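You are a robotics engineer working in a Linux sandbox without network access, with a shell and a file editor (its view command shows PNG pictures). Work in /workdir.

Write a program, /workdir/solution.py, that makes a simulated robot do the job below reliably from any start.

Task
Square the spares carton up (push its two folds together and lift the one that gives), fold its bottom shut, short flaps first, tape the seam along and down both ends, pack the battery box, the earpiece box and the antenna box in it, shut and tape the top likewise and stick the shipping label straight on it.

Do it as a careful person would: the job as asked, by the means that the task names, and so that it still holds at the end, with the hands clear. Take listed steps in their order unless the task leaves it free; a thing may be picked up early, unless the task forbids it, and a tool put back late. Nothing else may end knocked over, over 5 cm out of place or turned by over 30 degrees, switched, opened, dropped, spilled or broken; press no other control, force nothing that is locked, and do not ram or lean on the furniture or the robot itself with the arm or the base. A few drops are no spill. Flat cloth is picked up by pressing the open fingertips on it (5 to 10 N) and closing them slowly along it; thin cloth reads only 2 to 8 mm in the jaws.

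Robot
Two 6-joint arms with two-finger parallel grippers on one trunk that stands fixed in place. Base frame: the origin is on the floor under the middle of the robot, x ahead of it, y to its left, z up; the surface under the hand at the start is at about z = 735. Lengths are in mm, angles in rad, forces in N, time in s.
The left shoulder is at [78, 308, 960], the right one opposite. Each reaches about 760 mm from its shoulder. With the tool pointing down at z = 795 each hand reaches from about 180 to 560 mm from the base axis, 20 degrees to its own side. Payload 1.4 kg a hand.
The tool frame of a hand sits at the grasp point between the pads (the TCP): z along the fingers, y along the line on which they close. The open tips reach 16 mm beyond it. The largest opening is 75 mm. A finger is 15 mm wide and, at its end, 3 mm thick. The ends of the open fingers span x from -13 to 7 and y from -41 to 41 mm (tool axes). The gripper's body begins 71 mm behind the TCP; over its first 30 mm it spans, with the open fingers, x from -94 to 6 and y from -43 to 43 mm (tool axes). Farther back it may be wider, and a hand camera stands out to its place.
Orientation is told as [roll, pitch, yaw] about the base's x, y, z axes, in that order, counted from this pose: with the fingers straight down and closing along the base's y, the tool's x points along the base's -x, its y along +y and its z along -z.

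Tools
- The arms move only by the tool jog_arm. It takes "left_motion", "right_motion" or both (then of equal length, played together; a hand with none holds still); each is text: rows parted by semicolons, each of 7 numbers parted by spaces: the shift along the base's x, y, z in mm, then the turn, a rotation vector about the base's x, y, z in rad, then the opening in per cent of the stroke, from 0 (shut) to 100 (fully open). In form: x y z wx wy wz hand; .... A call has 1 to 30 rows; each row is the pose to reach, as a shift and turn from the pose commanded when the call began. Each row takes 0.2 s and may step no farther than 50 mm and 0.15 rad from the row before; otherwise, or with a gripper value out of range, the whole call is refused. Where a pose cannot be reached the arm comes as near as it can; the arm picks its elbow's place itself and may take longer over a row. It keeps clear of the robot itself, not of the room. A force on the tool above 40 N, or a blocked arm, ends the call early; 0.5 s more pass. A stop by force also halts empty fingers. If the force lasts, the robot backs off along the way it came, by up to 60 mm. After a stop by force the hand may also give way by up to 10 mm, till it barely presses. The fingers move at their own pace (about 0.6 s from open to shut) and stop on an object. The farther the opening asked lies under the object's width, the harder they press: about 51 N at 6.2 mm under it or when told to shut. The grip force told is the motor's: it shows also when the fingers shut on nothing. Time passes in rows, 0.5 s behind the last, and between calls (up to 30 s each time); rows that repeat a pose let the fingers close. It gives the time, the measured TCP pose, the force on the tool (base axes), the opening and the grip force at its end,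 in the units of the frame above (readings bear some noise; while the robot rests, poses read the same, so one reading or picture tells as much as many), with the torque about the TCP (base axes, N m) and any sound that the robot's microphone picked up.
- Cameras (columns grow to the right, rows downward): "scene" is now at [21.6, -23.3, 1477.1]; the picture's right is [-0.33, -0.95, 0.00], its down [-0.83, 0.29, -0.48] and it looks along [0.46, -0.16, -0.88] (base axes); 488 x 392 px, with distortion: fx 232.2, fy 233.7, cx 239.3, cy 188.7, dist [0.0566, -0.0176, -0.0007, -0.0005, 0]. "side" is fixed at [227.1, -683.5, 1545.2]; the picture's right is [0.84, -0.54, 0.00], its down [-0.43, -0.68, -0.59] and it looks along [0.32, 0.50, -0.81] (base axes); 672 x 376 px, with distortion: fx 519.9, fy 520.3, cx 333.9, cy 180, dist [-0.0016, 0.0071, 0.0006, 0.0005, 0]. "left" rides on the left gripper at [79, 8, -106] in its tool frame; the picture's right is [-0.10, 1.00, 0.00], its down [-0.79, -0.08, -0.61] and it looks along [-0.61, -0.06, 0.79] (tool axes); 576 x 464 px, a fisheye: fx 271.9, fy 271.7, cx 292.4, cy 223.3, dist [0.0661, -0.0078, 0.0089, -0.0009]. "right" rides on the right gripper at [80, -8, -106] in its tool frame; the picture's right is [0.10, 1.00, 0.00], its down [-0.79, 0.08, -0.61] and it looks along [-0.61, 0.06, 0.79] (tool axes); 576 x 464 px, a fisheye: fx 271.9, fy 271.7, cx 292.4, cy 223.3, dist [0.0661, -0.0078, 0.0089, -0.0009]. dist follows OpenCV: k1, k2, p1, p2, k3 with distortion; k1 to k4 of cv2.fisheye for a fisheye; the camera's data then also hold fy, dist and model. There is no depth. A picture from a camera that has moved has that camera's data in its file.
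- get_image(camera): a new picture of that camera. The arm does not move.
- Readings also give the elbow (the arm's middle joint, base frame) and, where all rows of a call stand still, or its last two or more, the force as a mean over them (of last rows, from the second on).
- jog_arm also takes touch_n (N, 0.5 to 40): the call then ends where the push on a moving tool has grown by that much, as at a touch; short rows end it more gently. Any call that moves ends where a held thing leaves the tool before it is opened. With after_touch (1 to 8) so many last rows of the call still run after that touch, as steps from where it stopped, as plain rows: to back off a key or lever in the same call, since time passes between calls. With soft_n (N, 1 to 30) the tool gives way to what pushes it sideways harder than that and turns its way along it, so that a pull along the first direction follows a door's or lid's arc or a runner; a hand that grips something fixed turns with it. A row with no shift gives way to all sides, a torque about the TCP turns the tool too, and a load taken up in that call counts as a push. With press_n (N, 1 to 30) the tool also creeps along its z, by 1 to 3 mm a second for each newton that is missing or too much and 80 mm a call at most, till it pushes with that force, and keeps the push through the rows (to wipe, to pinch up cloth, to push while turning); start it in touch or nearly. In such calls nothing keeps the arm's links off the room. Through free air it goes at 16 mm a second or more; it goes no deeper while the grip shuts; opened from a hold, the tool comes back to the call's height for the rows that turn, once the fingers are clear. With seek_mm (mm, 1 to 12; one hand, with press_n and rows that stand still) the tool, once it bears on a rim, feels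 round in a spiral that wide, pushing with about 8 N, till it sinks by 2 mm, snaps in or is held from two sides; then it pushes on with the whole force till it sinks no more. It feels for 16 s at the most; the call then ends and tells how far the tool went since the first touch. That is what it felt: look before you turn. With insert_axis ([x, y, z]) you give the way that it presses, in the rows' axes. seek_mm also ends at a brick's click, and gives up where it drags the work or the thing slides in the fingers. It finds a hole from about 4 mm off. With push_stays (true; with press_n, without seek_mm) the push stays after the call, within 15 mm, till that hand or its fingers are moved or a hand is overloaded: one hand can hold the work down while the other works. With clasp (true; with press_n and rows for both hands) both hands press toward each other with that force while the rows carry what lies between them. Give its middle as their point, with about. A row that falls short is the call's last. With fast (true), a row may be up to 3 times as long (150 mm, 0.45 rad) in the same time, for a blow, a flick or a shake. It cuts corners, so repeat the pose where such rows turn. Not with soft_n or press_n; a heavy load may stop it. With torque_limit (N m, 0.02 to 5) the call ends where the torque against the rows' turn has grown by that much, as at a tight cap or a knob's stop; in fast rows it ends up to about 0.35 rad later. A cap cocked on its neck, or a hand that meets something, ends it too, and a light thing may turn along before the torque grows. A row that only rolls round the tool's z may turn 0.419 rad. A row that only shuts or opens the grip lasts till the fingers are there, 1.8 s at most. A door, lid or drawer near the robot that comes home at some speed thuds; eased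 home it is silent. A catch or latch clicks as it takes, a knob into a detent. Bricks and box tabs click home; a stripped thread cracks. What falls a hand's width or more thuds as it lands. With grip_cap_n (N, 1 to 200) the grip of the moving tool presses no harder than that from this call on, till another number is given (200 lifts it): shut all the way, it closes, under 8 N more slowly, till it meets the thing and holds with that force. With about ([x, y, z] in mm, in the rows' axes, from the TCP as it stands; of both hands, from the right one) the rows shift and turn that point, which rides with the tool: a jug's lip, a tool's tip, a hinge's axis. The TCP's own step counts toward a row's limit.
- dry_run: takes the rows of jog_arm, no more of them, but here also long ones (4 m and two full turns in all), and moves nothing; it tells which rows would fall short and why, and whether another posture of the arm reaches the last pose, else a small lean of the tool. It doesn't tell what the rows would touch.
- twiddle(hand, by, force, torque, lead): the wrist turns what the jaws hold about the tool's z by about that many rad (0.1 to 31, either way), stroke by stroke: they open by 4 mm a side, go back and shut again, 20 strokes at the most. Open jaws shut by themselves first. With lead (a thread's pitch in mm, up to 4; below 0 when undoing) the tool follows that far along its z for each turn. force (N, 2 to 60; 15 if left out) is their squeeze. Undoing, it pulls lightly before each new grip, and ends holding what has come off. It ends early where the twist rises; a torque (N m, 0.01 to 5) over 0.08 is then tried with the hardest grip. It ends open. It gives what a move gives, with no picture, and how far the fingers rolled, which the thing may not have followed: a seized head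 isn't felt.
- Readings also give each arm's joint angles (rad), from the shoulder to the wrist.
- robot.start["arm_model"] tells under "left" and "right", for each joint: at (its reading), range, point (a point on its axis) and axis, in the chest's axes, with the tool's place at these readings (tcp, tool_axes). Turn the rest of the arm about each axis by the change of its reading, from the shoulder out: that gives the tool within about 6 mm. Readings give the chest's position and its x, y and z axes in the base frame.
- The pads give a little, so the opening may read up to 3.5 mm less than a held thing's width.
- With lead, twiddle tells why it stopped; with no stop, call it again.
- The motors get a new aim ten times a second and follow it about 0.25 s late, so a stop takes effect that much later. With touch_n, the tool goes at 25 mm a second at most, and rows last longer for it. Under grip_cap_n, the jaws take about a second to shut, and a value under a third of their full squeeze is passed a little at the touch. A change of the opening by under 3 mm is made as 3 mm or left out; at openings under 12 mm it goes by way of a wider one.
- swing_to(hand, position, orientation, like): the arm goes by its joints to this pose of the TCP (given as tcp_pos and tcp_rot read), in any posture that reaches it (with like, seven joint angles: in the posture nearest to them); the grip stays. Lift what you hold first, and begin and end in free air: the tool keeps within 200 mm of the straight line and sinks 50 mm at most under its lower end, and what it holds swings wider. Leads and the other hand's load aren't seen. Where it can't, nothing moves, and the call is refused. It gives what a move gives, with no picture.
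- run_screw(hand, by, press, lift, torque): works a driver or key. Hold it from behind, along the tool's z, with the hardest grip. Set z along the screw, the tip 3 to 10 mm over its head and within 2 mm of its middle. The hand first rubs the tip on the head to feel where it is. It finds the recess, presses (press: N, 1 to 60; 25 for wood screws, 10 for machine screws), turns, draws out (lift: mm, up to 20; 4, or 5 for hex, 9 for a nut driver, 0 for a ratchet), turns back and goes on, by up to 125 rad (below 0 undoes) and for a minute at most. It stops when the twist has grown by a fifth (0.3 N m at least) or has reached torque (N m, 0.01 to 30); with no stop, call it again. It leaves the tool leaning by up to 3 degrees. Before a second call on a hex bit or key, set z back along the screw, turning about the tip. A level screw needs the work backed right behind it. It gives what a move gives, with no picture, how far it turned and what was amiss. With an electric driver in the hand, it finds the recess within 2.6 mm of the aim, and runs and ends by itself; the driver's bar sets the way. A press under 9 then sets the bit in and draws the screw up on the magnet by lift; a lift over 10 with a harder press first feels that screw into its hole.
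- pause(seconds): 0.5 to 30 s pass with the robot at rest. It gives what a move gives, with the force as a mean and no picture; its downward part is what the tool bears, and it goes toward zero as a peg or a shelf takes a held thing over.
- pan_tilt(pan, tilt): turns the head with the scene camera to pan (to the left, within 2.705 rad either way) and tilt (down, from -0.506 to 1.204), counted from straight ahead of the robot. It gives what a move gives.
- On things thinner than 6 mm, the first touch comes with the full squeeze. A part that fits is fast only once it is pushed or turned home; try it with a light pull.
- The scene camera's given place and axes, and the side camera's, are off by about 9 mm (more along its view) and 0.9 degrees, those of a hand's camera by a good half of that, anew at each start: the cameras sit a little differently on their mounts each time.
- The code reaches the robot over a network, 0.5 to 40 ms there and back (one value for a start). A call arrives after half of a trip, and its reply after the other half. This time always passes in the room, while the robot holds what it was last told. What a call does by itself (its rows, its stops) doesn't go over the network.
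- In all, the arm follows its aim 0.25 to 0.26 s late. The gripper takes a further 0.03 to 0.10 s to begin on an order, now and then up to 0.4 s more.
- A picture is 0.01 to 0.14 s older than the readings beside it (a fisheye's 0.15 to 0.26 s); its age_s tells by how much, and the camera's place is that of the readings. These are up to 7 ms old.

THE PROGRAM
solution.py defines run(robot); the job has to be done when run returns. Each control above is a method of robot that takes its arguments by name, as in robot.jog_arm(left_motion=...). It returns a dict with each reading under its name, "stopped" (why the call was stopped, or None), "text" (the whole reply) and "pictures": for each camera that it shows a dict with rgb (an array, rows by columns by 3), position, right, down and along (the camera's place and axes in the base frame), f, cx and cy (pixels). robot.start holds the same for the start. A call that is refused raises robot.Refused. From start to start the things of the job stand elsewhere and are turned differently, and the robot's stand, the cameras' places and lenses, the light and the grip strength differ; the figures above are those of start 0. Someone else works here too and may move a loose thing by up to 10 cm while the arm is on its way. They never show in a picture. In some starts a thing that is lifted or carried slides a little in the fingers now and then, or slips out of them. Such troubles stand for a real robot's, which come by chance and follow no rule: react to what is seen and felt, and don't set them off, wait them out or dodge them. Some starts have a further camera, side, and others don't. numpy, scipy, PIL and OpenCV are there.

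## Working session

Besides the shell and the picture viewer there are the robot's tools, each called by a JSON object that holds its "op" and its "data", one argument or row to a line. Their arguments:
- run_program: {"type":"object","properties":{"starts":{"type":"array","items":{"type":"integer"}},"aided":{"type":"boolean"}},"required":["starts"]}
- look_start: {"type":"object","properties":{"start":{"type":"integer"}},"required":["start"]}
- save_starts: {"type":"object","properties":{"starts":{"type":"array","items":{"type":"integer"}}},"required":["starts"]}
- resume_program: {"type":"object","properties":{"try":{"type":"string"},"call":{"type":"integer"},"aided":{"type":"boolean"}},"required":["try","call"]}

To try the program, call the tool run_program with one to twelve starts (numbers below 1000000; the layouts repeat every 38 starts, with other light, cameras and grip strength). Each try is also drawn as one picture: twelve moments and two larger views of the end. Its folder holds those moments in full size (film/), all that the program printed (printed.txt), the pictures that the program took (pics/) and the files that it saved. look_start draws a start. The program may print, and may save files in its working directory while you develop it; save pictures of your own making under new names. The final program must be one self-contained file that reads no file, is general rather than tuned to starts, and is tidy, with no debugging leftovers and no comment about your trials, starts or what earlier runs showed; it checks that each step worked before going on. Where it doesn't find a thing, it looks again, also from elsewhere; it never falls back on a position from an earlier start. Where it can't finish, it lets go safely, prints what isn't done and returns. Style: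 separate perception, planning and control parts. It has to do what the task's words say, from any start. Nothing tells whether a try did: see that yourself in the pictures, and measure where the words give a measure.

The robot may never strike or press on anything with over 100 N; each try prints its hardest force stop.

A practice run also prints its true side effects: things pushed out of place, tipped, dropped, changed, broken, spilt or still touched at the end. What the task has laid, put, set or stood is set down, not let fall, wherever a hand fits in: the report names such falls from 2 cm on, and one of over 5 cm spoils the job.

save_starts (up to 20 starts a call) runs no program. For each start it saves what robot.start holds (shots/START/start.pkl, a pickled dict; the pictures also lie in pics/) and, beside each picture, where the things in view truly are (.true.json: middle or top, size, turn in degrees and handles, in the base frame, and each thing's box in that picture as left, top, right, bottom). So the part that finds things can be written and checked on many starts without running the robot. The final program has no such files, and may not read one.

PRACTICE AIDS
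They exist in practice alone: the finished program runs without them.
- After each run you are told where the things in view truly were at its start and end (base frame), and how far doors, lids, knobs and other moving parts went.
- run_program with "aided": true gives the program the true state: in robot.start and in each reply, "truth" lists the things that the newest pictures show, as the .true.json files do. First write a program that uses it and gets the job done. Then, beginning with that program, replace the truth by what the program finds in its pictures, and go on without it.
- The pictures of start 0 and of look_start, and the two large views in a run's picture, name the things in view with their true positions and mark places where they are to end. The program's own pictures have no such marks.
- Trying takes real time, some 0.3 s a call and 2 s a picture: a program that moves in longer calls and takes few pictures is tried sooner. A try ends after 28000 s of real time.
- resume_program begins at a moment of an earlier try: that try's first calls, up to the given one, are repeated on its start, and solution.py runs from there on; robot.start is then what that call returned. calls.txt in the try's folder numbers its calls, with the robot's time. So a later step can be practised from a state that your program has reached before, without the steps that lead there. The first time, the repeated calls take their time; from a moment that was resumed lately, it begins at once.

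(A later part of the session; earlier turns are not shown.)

{"op": "run_program", "data": {
  "starts": [1038,1039,1043,1045]
}}

```text
start 1038: the program ran to its end; ended at 1131 s after 597 calls; force stops 0; side effects: none; picture: runs/112_start1038/film.png
truly, at the start (base frame, mm): spares carton middle [461.0, -180.0, 737.0], turned -105.0 degrees; battery box middle [496.0, 35.0, 749.0], turned 48.0 degrees; spares carton inside top [418.0, -168.0, 823.0], turned -105.0 degrees; earpiece box middle [590.0, 124.0, 751.0], turned 93.0 degrees; antenna box middle [365.0, 77.0, 748.0], turned 159.0 degrees; shipping label middle [603.0, 3.0, 810.0], turned -95.0 degrees; spares carton front bottom flap middle [370.0, -156.0, 737.0], turned to 0.0 degrees (shut 90.0, open 0.0); spares carton left bottom flap middle [383.0, -123.0, 744.0], turned to 0.0 degrees (shut 90.0, open 0.0); spares carton back bottom flap middle [327.0, -320.0, 747.0], turned to 0.0 degrees (shut 90.0, open 0.0); spares carton left wall middle [470.0, -146.0, 744.0], turned to 2.0 degrees (shut 90.0, open 0.0); spares carton back wall middle [418.0, -344.0, 747.0], turned to 178.0 degrees (shut 90.0, open 0.0); spares carton right bottom flap middle [322.0, -355.0, 740.0], turned to -0.0 degrees (shut 90.0, open 0.0); spares carton right wall middle [409.0, -378.0, 740.0], turned to 2.0 degrees (shut 90.0, open 0.0); spares carton front top flap middle [552.0, -203.0, 737.0], turned to 0.0 degrees (shut 90.0, open 0.0); spares carton left top flap middle [557.0, -168.0, 744.0], turned to 0.0 degrees (shut 90.0, open 0.0); spares carton back top flap middle [509.0, -368.0, 747.0], turned to 0.0 degrees (shut 90.0, open 0.0)
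truly, at the end (base frame, mm): spares carton middle [522.0, -121.0, 787.0], turned -40.0 degrees; battery box middle [432.0, -234.0, 755.0], turned 137.0 degrees; spares carton inside top [466.0, -187.0, 743.0], turned -40.0 degrees; earpiece box middle [502.0, -148.0, 756.0], turned 150.0 degrees; antenna box middle [456.0, -185.0, 755.0], turned 141.0 degrees; shipping label middle [496.0, -150.0, 840.0], turned -133.0 degrees; red tape gun middle [442.0, -607.0, 764.0], turned 6.0 degrees; spares carton back wall middle [405.0, -250.0, 787.0], turned to 88.2 degrees (shut 90.0, open 0.0); spares carton back top flap middle [433.0, -217.0, 838.0], turned to 90.2 degrees (shut 90.0, open 0.0); spares carton right top flap middle [525.0, -236.0, 833.0], turned to 91.6 degrees (shut 90.0, open 0.0); spares carton right wall middle [557.0, -265.0, 787.0], turned to 91.8 degrees (shut 90.0, open 0.0); spares carton back bottom flap middle [433.0, -217.0, 737.0], turned to 90.0 degrees (shut 90.0, open 0.0); spares carton left top flap middle [403.0, -136.0, 834.0], turned to 90.4 degrees (shut 90.0, open 0.0)
truly, parts that move: spares carton front bottom flap turns from 90 (shut) to 0 (open) degrees: 0 at the start, -0.8 to 90.3 on the way, 90 at the end; spares carton left bottom flap turns from 90 (shut) to 0 (open) degrees: 0 at the start, -0.2 to 148.7 on the way, 89.7 at the end; spares carton back bottom flap turns from 90 (shut) to 0 (open) degrees: 0 at the start, -8.3 to 90.3 on the way, 90 at the end; spares carton left wall turns from 90 (shut) to 0 (open) degrees: 2 at the start, 2 to 131.7 on the way, 91.8 at the end; spares carton back wall turns from 90 (shut) to 0 (open) degrees: 178 at the start, 48.3 to 178 on the way, 88.2 at the end; spares carton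 right bottom flap turns from 90 (shut) to 0 (open) degrees: -0 at the start, -0 to 148.6 on the way, 89.7 at the end; spares carton right wall turns from 90 (shut) to 0 (open) degrees: 2 at the start, 2 to 131.7 on the way, 91.8 at the end; spares carton front top flap turns from 90 (shut) to 0 (open) degrees: 0 at the start, -3.1 to 90.3 on the way, 90.3 at the end
Trouble: the left arm could not be measured.
Trouble: the left arm could not be measured.

start 1039: the program ran to its end; ended at 1229 s after 649 calls; force stops 0; side effects: none; picture: runs/112_start1039/film.png
truly, at the start (base frame, mm): spares carton middle [488.0, -232.0, 737.0], turned -110.0 degrees; battery box middle [403.0, 66.0, 749.0], turned 146.0 degrees; spares carton inside top [446.0, -216.0, 823.0], turned -110.0 degrees; earpiece box middle [523.0, 9.0, 751.0], turned -160.0 degrees; antenna box middle [650.0, 102.0, 748.0], turned -4.0 degrees; shipping label middle [654.0, -9.0, 810.0], turned -105.0 degrees; spares carton front bottom flap middle [400.0, -199.0, 737.0], turned to 0.0 degrees (shut 90.0, open 0.0); spares carton back bottom flap middle [341.0, -359.0, 747.0], turned to 0.0 degrees (shut 90.0, open 0.0); spares carton left bottom flap middle [415.0, -168.0, 744.0], turned to 0.0 degrees (shut 90.0, open 0.0); spares carton right bottom flap middle [332.0, -393.0, 740.0], turned to -0.0 degrees (shut 90.0, open 0.0); spares carton back wall middle [429.0, -391.0, 747.0], turned to 178.0 degrees (shut 90.0, open 0.0); spares carton left wall middle [500.0, -199.0, 744.0], turned to 2.0 degrees (shut 90.0, open 0.0); spares carton right wall middle [416.0, -424.0, 740.0], turned to 2.0 degrees (shut 90.0, open 0.0); spares carton front top flap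 middle [576.0, -264.0, 737.0], turned to 0.0 degrees (shut 90.0, open 0.0); spares carton left top flap middle [584.0, -230.0, 744.0], turned to 0.0 degrees (shut 90.0, open 0.0); spares carton back top flap middle [517.0, -424.0, 747.0], turned to 0.0 degrees (shut 90.0, open 0.0)
truly, at the end (base frame, mm): spares carton middle [543.0, -132.0, 787.0], turned -43.0 degrees; battery box middle [451.0, -245.0, 755.0], turned 136.0 degrees; spares carton inside top [484.0, -196.0, 743.0], turned -43.0 degrees; earpiece box middle [536.0, -163.0, 757.0], turned 137.0 degrees; antenna box middle [483.0, -199.0, 755.0], turned -41.0 degrees; shipping label middle [520.0, -164.0, 840.0], turned -134.0 degrees; spares carton back wall middle [425.0, -259.0, 787.0], turned to 90.2 degrees (shut 90.0, open 0.0); spares carton back top flap middle [454.0, -228.0, 838.0], turned to 90.2 degrees (shut 90.0, open 0.0); red tape gun middle [591.0, -554.0, 764.0], turned 11.0 degrees; spares carton right top flap middle [541.0, -250.0, 834.0], turned to 90.3 degrees (shut 90.0, open 0.0); spares carton right wall middle [573.0, -279.0, 787.0], turned to 89.8 degrees (shut 90.0, open 0.0); spares carton back bottom flap middle [454.0, -228.0, 737.0], turned to 90.0 degrees (shut 90.0, open 0.0)
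truly, parts that move: spares carton front bottom flap turns from 90 (shut) to 0 (open) degrees: 0 at the start, -0.4 to 90.3 on the way, 90 at the end; spares carton back bottom flap turns from 90 (shut) to 0 (open) degrees: 0 at the start, -11.1 to 90.3 on the way, 90 at the end; spares carton left bottom flap turns from 90 (shut) to 0 (open) degrees: 0 at the start, 0 to 148.1 on the way, 89.7 at the end; spares carton right bottom flap turns from 90 (shut) to 0 (open) degrees: -0 at the start, -0 to 147.7 on the way, 89.7 at the end; spares carton back wall turns from 90 (shut) to 0 (open) degrees: 178 at the start, 45 to 178 on the way, 90.2 at the end; spares carton left wall turns from 90 (shut) to 0 (open) degrees: 2 at the start, 2 to 135 on the way, 89.8 at the end; spares carton right wall turns from 90 (shut) to 0 (open) degrees: 2 at the start, 2 to 135 on the way, 89.8 at the end; spares carton front top flap turns from 90 (shut) to 0 (open) degrees: 0 at the start, -1.8 to 90.3 on the way, 90.3 at the end
Trouble: the battery box is not where it was.
Trouble: the battery box is not between the fingers.

start 1043: the program ran to its end; ended at 1032 s after 537 calls; force stops 0; side effects: none; picture: runs/112_start1043/film.png
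truly, at the start (base frame, mm): spares carton middle [443.0, -152.0, 737.0], turned -105.0 degrees; battery box middle [332.0, 86.0, 749.0], turned -59.0 degrees; spares carton inside top [400.0, -140.0, 823.0], turned -105.0 degrees; earpiece box middle [467.0, 72.0, 751.0], turned -9.0 degrees; antenna box middle [459.0, 176.0, 748.0], turned -180.0 degrees; shipping label middle [628.0, 126.0, 810.0], turned -61.0 degrees; spares carton front bottom flap middle [353.0, -127.0, 737.0], turned to 0.0 degrees (shut 90.0, open 0.0); spares carton back bottom flap middle [308.0, -291.0, 747.0], turned to 0.0 degrees (shut 90.0, open 0.0); spares carton left bottom flap middle [366.0, -94.0, 744.0], turned to 0.0 degrees (shut 90.0, open 0.0); spares carton back wall middle [398.0, -316.0, 747.0], turned to 178.0 degrees (shut 90.0, open 0.0); spares carton left wall middle [452.0, -118.0, 744.0], turned to 2.0 degrees (shut 90.0, open 0.0); spares carton front top flap middle [534.0, -177.0, 737.0], turned to 0.0 degrees (shut 90.0, open 0.0); spares carton back top flap middle [489.0, -341.0, 747.0], turned to 0.0 degrees (shut 90.0, open 0.0); spares carton left top flap middle [539.0, -142.0, 744.0], turned to 0.0 degrees (shut 90.0, open 0.0); red tape gun middle [513.0, -513.0, 764.0], turned 18.0 degrees; leaflet middle [802.0, -226.0, 868.0], turned -90.0 degrees
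truly, at the end (base frame, mm): spares carton middle [545.0, -105.0, 787.0], turned -44.0 degrees; battery box middle [448.0, -214.0, 755.0], turned -44.0 degrees; spares carton inside top [485.0, -167.0, 743.0], turned -44.0 degrees; earpiece box middle [534.0, -132.0, 757.0], turned -44.0 degrees; antenna box middle [480.0, -165.0, 755.0], turned 139.0 degrees; shipping label middle [512.0, -135.0, 840.0], turned -134.0 degrees; red tape gun middle [514.0, -510.0, 764.0], turned 19.0 degrees; spares carton back wall middle [422.0, -227.0, 787.0], turned to 88.6 degrees (shut 90.0, open 0.0); spares carton back top flap middle [451.0, -196.0, 838.0], turned to 90.2 degrees (shut 90.0, open 0.0); spares carton right top flap middle [541.0, -219.0, 834.0], turned to 90.8 degrees (shut 90.0, open 0.0)
truly, parts that move: spares carton front bottom flap turns from 90 (shut) to 0 (open) degrees: 0 at the start, -0.8 to 90.3 on the way, 90 at the end; spares carton back bottom flap turns from 90 (shut) to 0 (open) degrees: 0 at the start, -10 to 90.3 on the way, 90 at the end; spares carton left bottom flap turns from 90 (shut) to 0 (open) degrees: 0 at the start, -0.8 to 149.3 on the way, 89.7 at the end; spares carton back wall turns from 90 (shut) to 0 (open) degrees: 178 at the start, 45.7 to 178 on the way, 88.6 at the end; spares carton left wall turns from 90 (shut) to 0 (open) degrees: 2 at the start, 2 to 134.3 on the way, 91.4 at the end; spares carton front top flap turns from 90 (shut) to 0 (open) degrees: 0 at the start, -2.7 to 90.3 on the way, 90.3 at the end; spares carton back top flap turns from 90 (shut) to 0 (open) degrees: 0 at the start, -2.3 to 90.3 on the way, 90.2 at the end; spares carton left top flap turns from 90 (shut) to 0 (open) degrees: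 0 at the start, 0 to 148.4 on the way, 90 at the end

start 1045: the program ran to its end; ended at 1121 s after 563 calls; force stops 1, the hardest at 40 N; side effects: none; picture: runs/112_start1045/film.png
truly, at the start (base frame, mm): spares carton middle [421.0, -137.0, 737.0], turned -84.0 degrees; battery box middle [276.0, 40.0, 749.0], turned -165.0 degrees; spares carton inside top [376.0, -142.0, 823.0], turned -84.0 degrees; earpiece box middle [465.0, 57.0, 751.0], turned 20.0 degrees; antenna box middle [415.0, 178.0, 748.0], turned -32.0 degrees; shipping label middle [576.0, 100.0, 810.0], turned -69.0 degrees; spares carton front bottom flap middle [327.0, -148.0, 737.0], turned to 0.0 degrees (shut 90.0, open 0.0); spares carton back bottom flap middle [346.0, -316.0, 747.0], turned to 0.0 degrees (shut 90.0, open 0.0); spares carton left bottom flap middle [327.0, -112.0, 744.0], turned to 0.0 degrees (shut 90.0, open 0.0); spares carton back wall middle [439.0, -306.0, 747.0], turned to 178.0 degrees (shut 90.0, open 0.0); spares carton left wall middle [417.0, -102.0, 744.0], turned to 2.0 degrees (shut 90.0, open 0.0); spares carton right bottom flap middle [353.0, -351.0, 740.0], turned to -0.0 degrees (shut 90.0, open 0.0); spares carton right wall middle [443.0, -341.0, 740.0], turned to 2.0 degrees (shut 90.0, open 0.0); spares carton front top flap middle [514.0, -127.0, 737.0], turned to 0.0 degrees (shut 90.0, open 0.0); spares carton left top flap middle [506.0, -93.0, 744.0], turned to 0.0 degrees (shut 90.0, open 0.0); spares carton back top flap middle [532.0, -296.0, 747.0], turned to 0.0 degrees (shut 90.0, open 0.0)
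truly, at the end (base frame, mm): spares carton middle [521.0, -53.0, 787.0], turned -42.0 degrees; battery box middle [427.0, -163.0, 755.0], turned -43.0 degrees; spares carton inside top [463.0, -117.0, 743.0], turned -42.0 degrees; earpiece box middle [512.0, -82.0, 757.0], turned -40.0 degrees; antenna box middle [458.0, -119.0, 755.0], turned -40.0 degrees; shipping label middle [498.0, -91.0, 840.0], turned -134.0 degrees; red tape gun middle [413.0, -533.0, 764.0], turned 10.0 degrees; spares carton back wall middle [401.0, -179.0, 787.0], turned to 88.5 degrees (shut 90.0, open 0.0); spares carton back top flap middle [430.0, -146.0, 838.0], turned to 90.3 degrees (shut 90.0, open 0.0)
truly, parts that move: spares carton front bottom flap turns from 90 (shut) to 0 (open) degrees: 0 at the start, -0.7 to 90.3 on the way, 90 at the end; spares carton back bottom flap turns from 90 (shut) to 0 (open) degrees: 0 at the start, -9.3 to 90.3 on the way, 90 at the end; spares carton left bottom flap turns from 90 (shut) to 0 (open) degrees: 0 at the start, -1.1 to 148.4 on the way, 89.7 at the end; spares carton back wall turns from 90 (shut) to 0 (open) degrees: 178 at the start, 45 to 178 on the way, 88.5 at the end; spares carton left wall turns from 90 (shut) to 0 (open) degrees: 2 at the start, 2 to 135 on the way, 91.5 at the end; spares carton right bottom flap turns from 90 (shut) to 0 (open) degrees: -0 at the start, -0 to 148.1 on the way, 89.7 at the end; spares carton right wall turns from 90 (shut) to 0 (open) degrees: 2 at the start, 2 to 135 on the way, 91.5 at the end; spares carton front top flap turns from 90 (shut) to 0 (open) degrees: 0 at the start, -4.7 to 90.3 on the way, 90.3 at the end
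Trouble: a move ended early: stopped in row 2 (right hand): the force on the tool passed its limit at 40 N (the readings are from after the stop); the commanded pose is now the measured one.
```

View /workdir/runs/112_start1045/film.png

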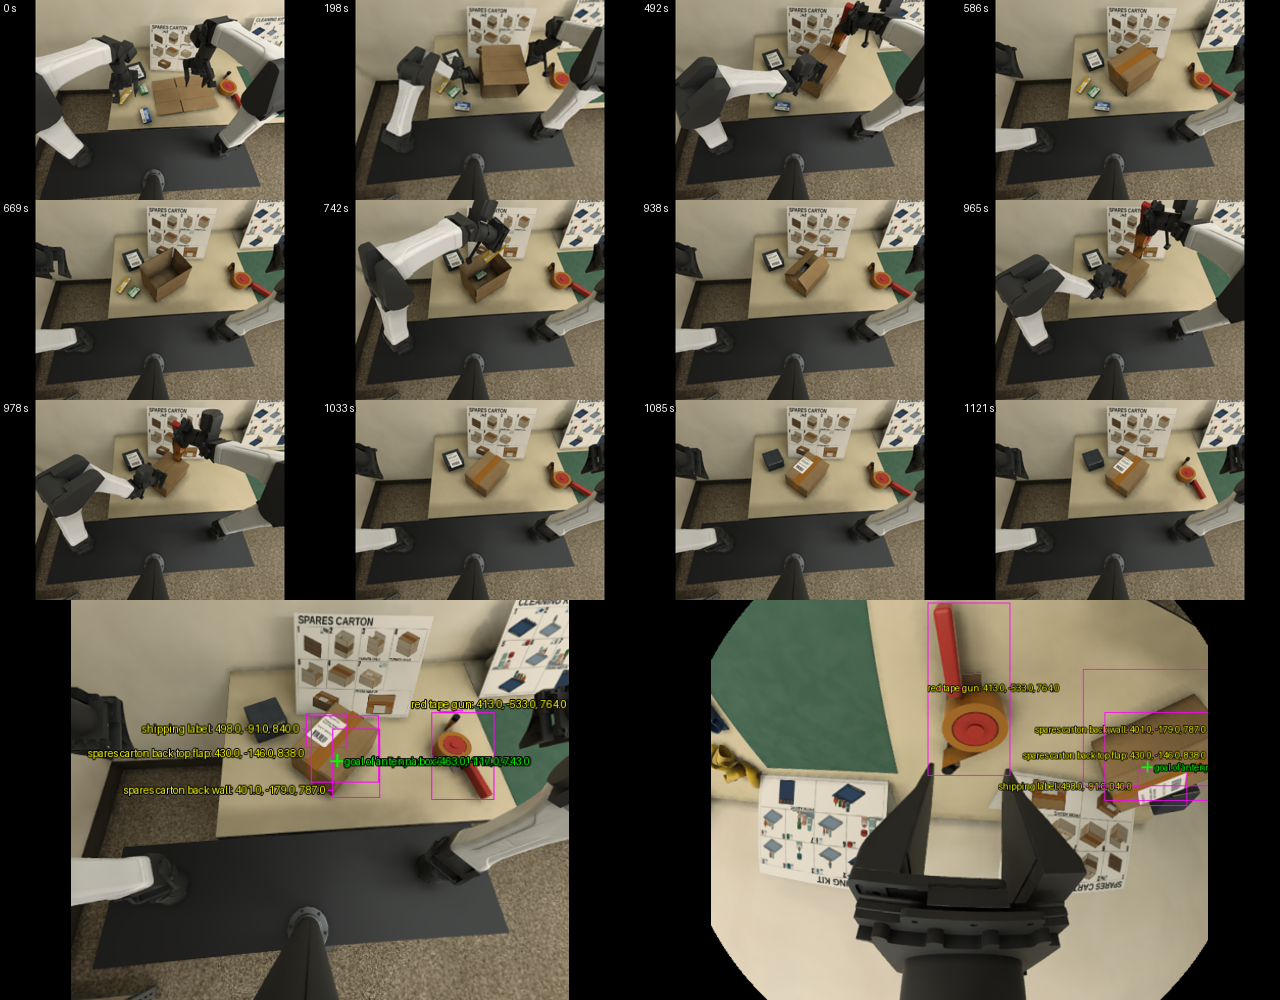

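```bash
cd /workdir && ls runs/112_start1045 | head; grep -n -i "stop" runs/112_start1045/calls.txt | head -5 | cut -c1-400; sed -n 1,6p runs/112_start1045/calls.txt | cut -c1-300
```

```text
calls.txt
film
film.png
pics
printed.txt
solution.py
1 2.0 s jog_arm
2 2.7 s swing_to
3 4.8 s jog_arm
4 5.5 s swing_to
5 6.7 s pan_tilt
6 6.8 s get_image
```

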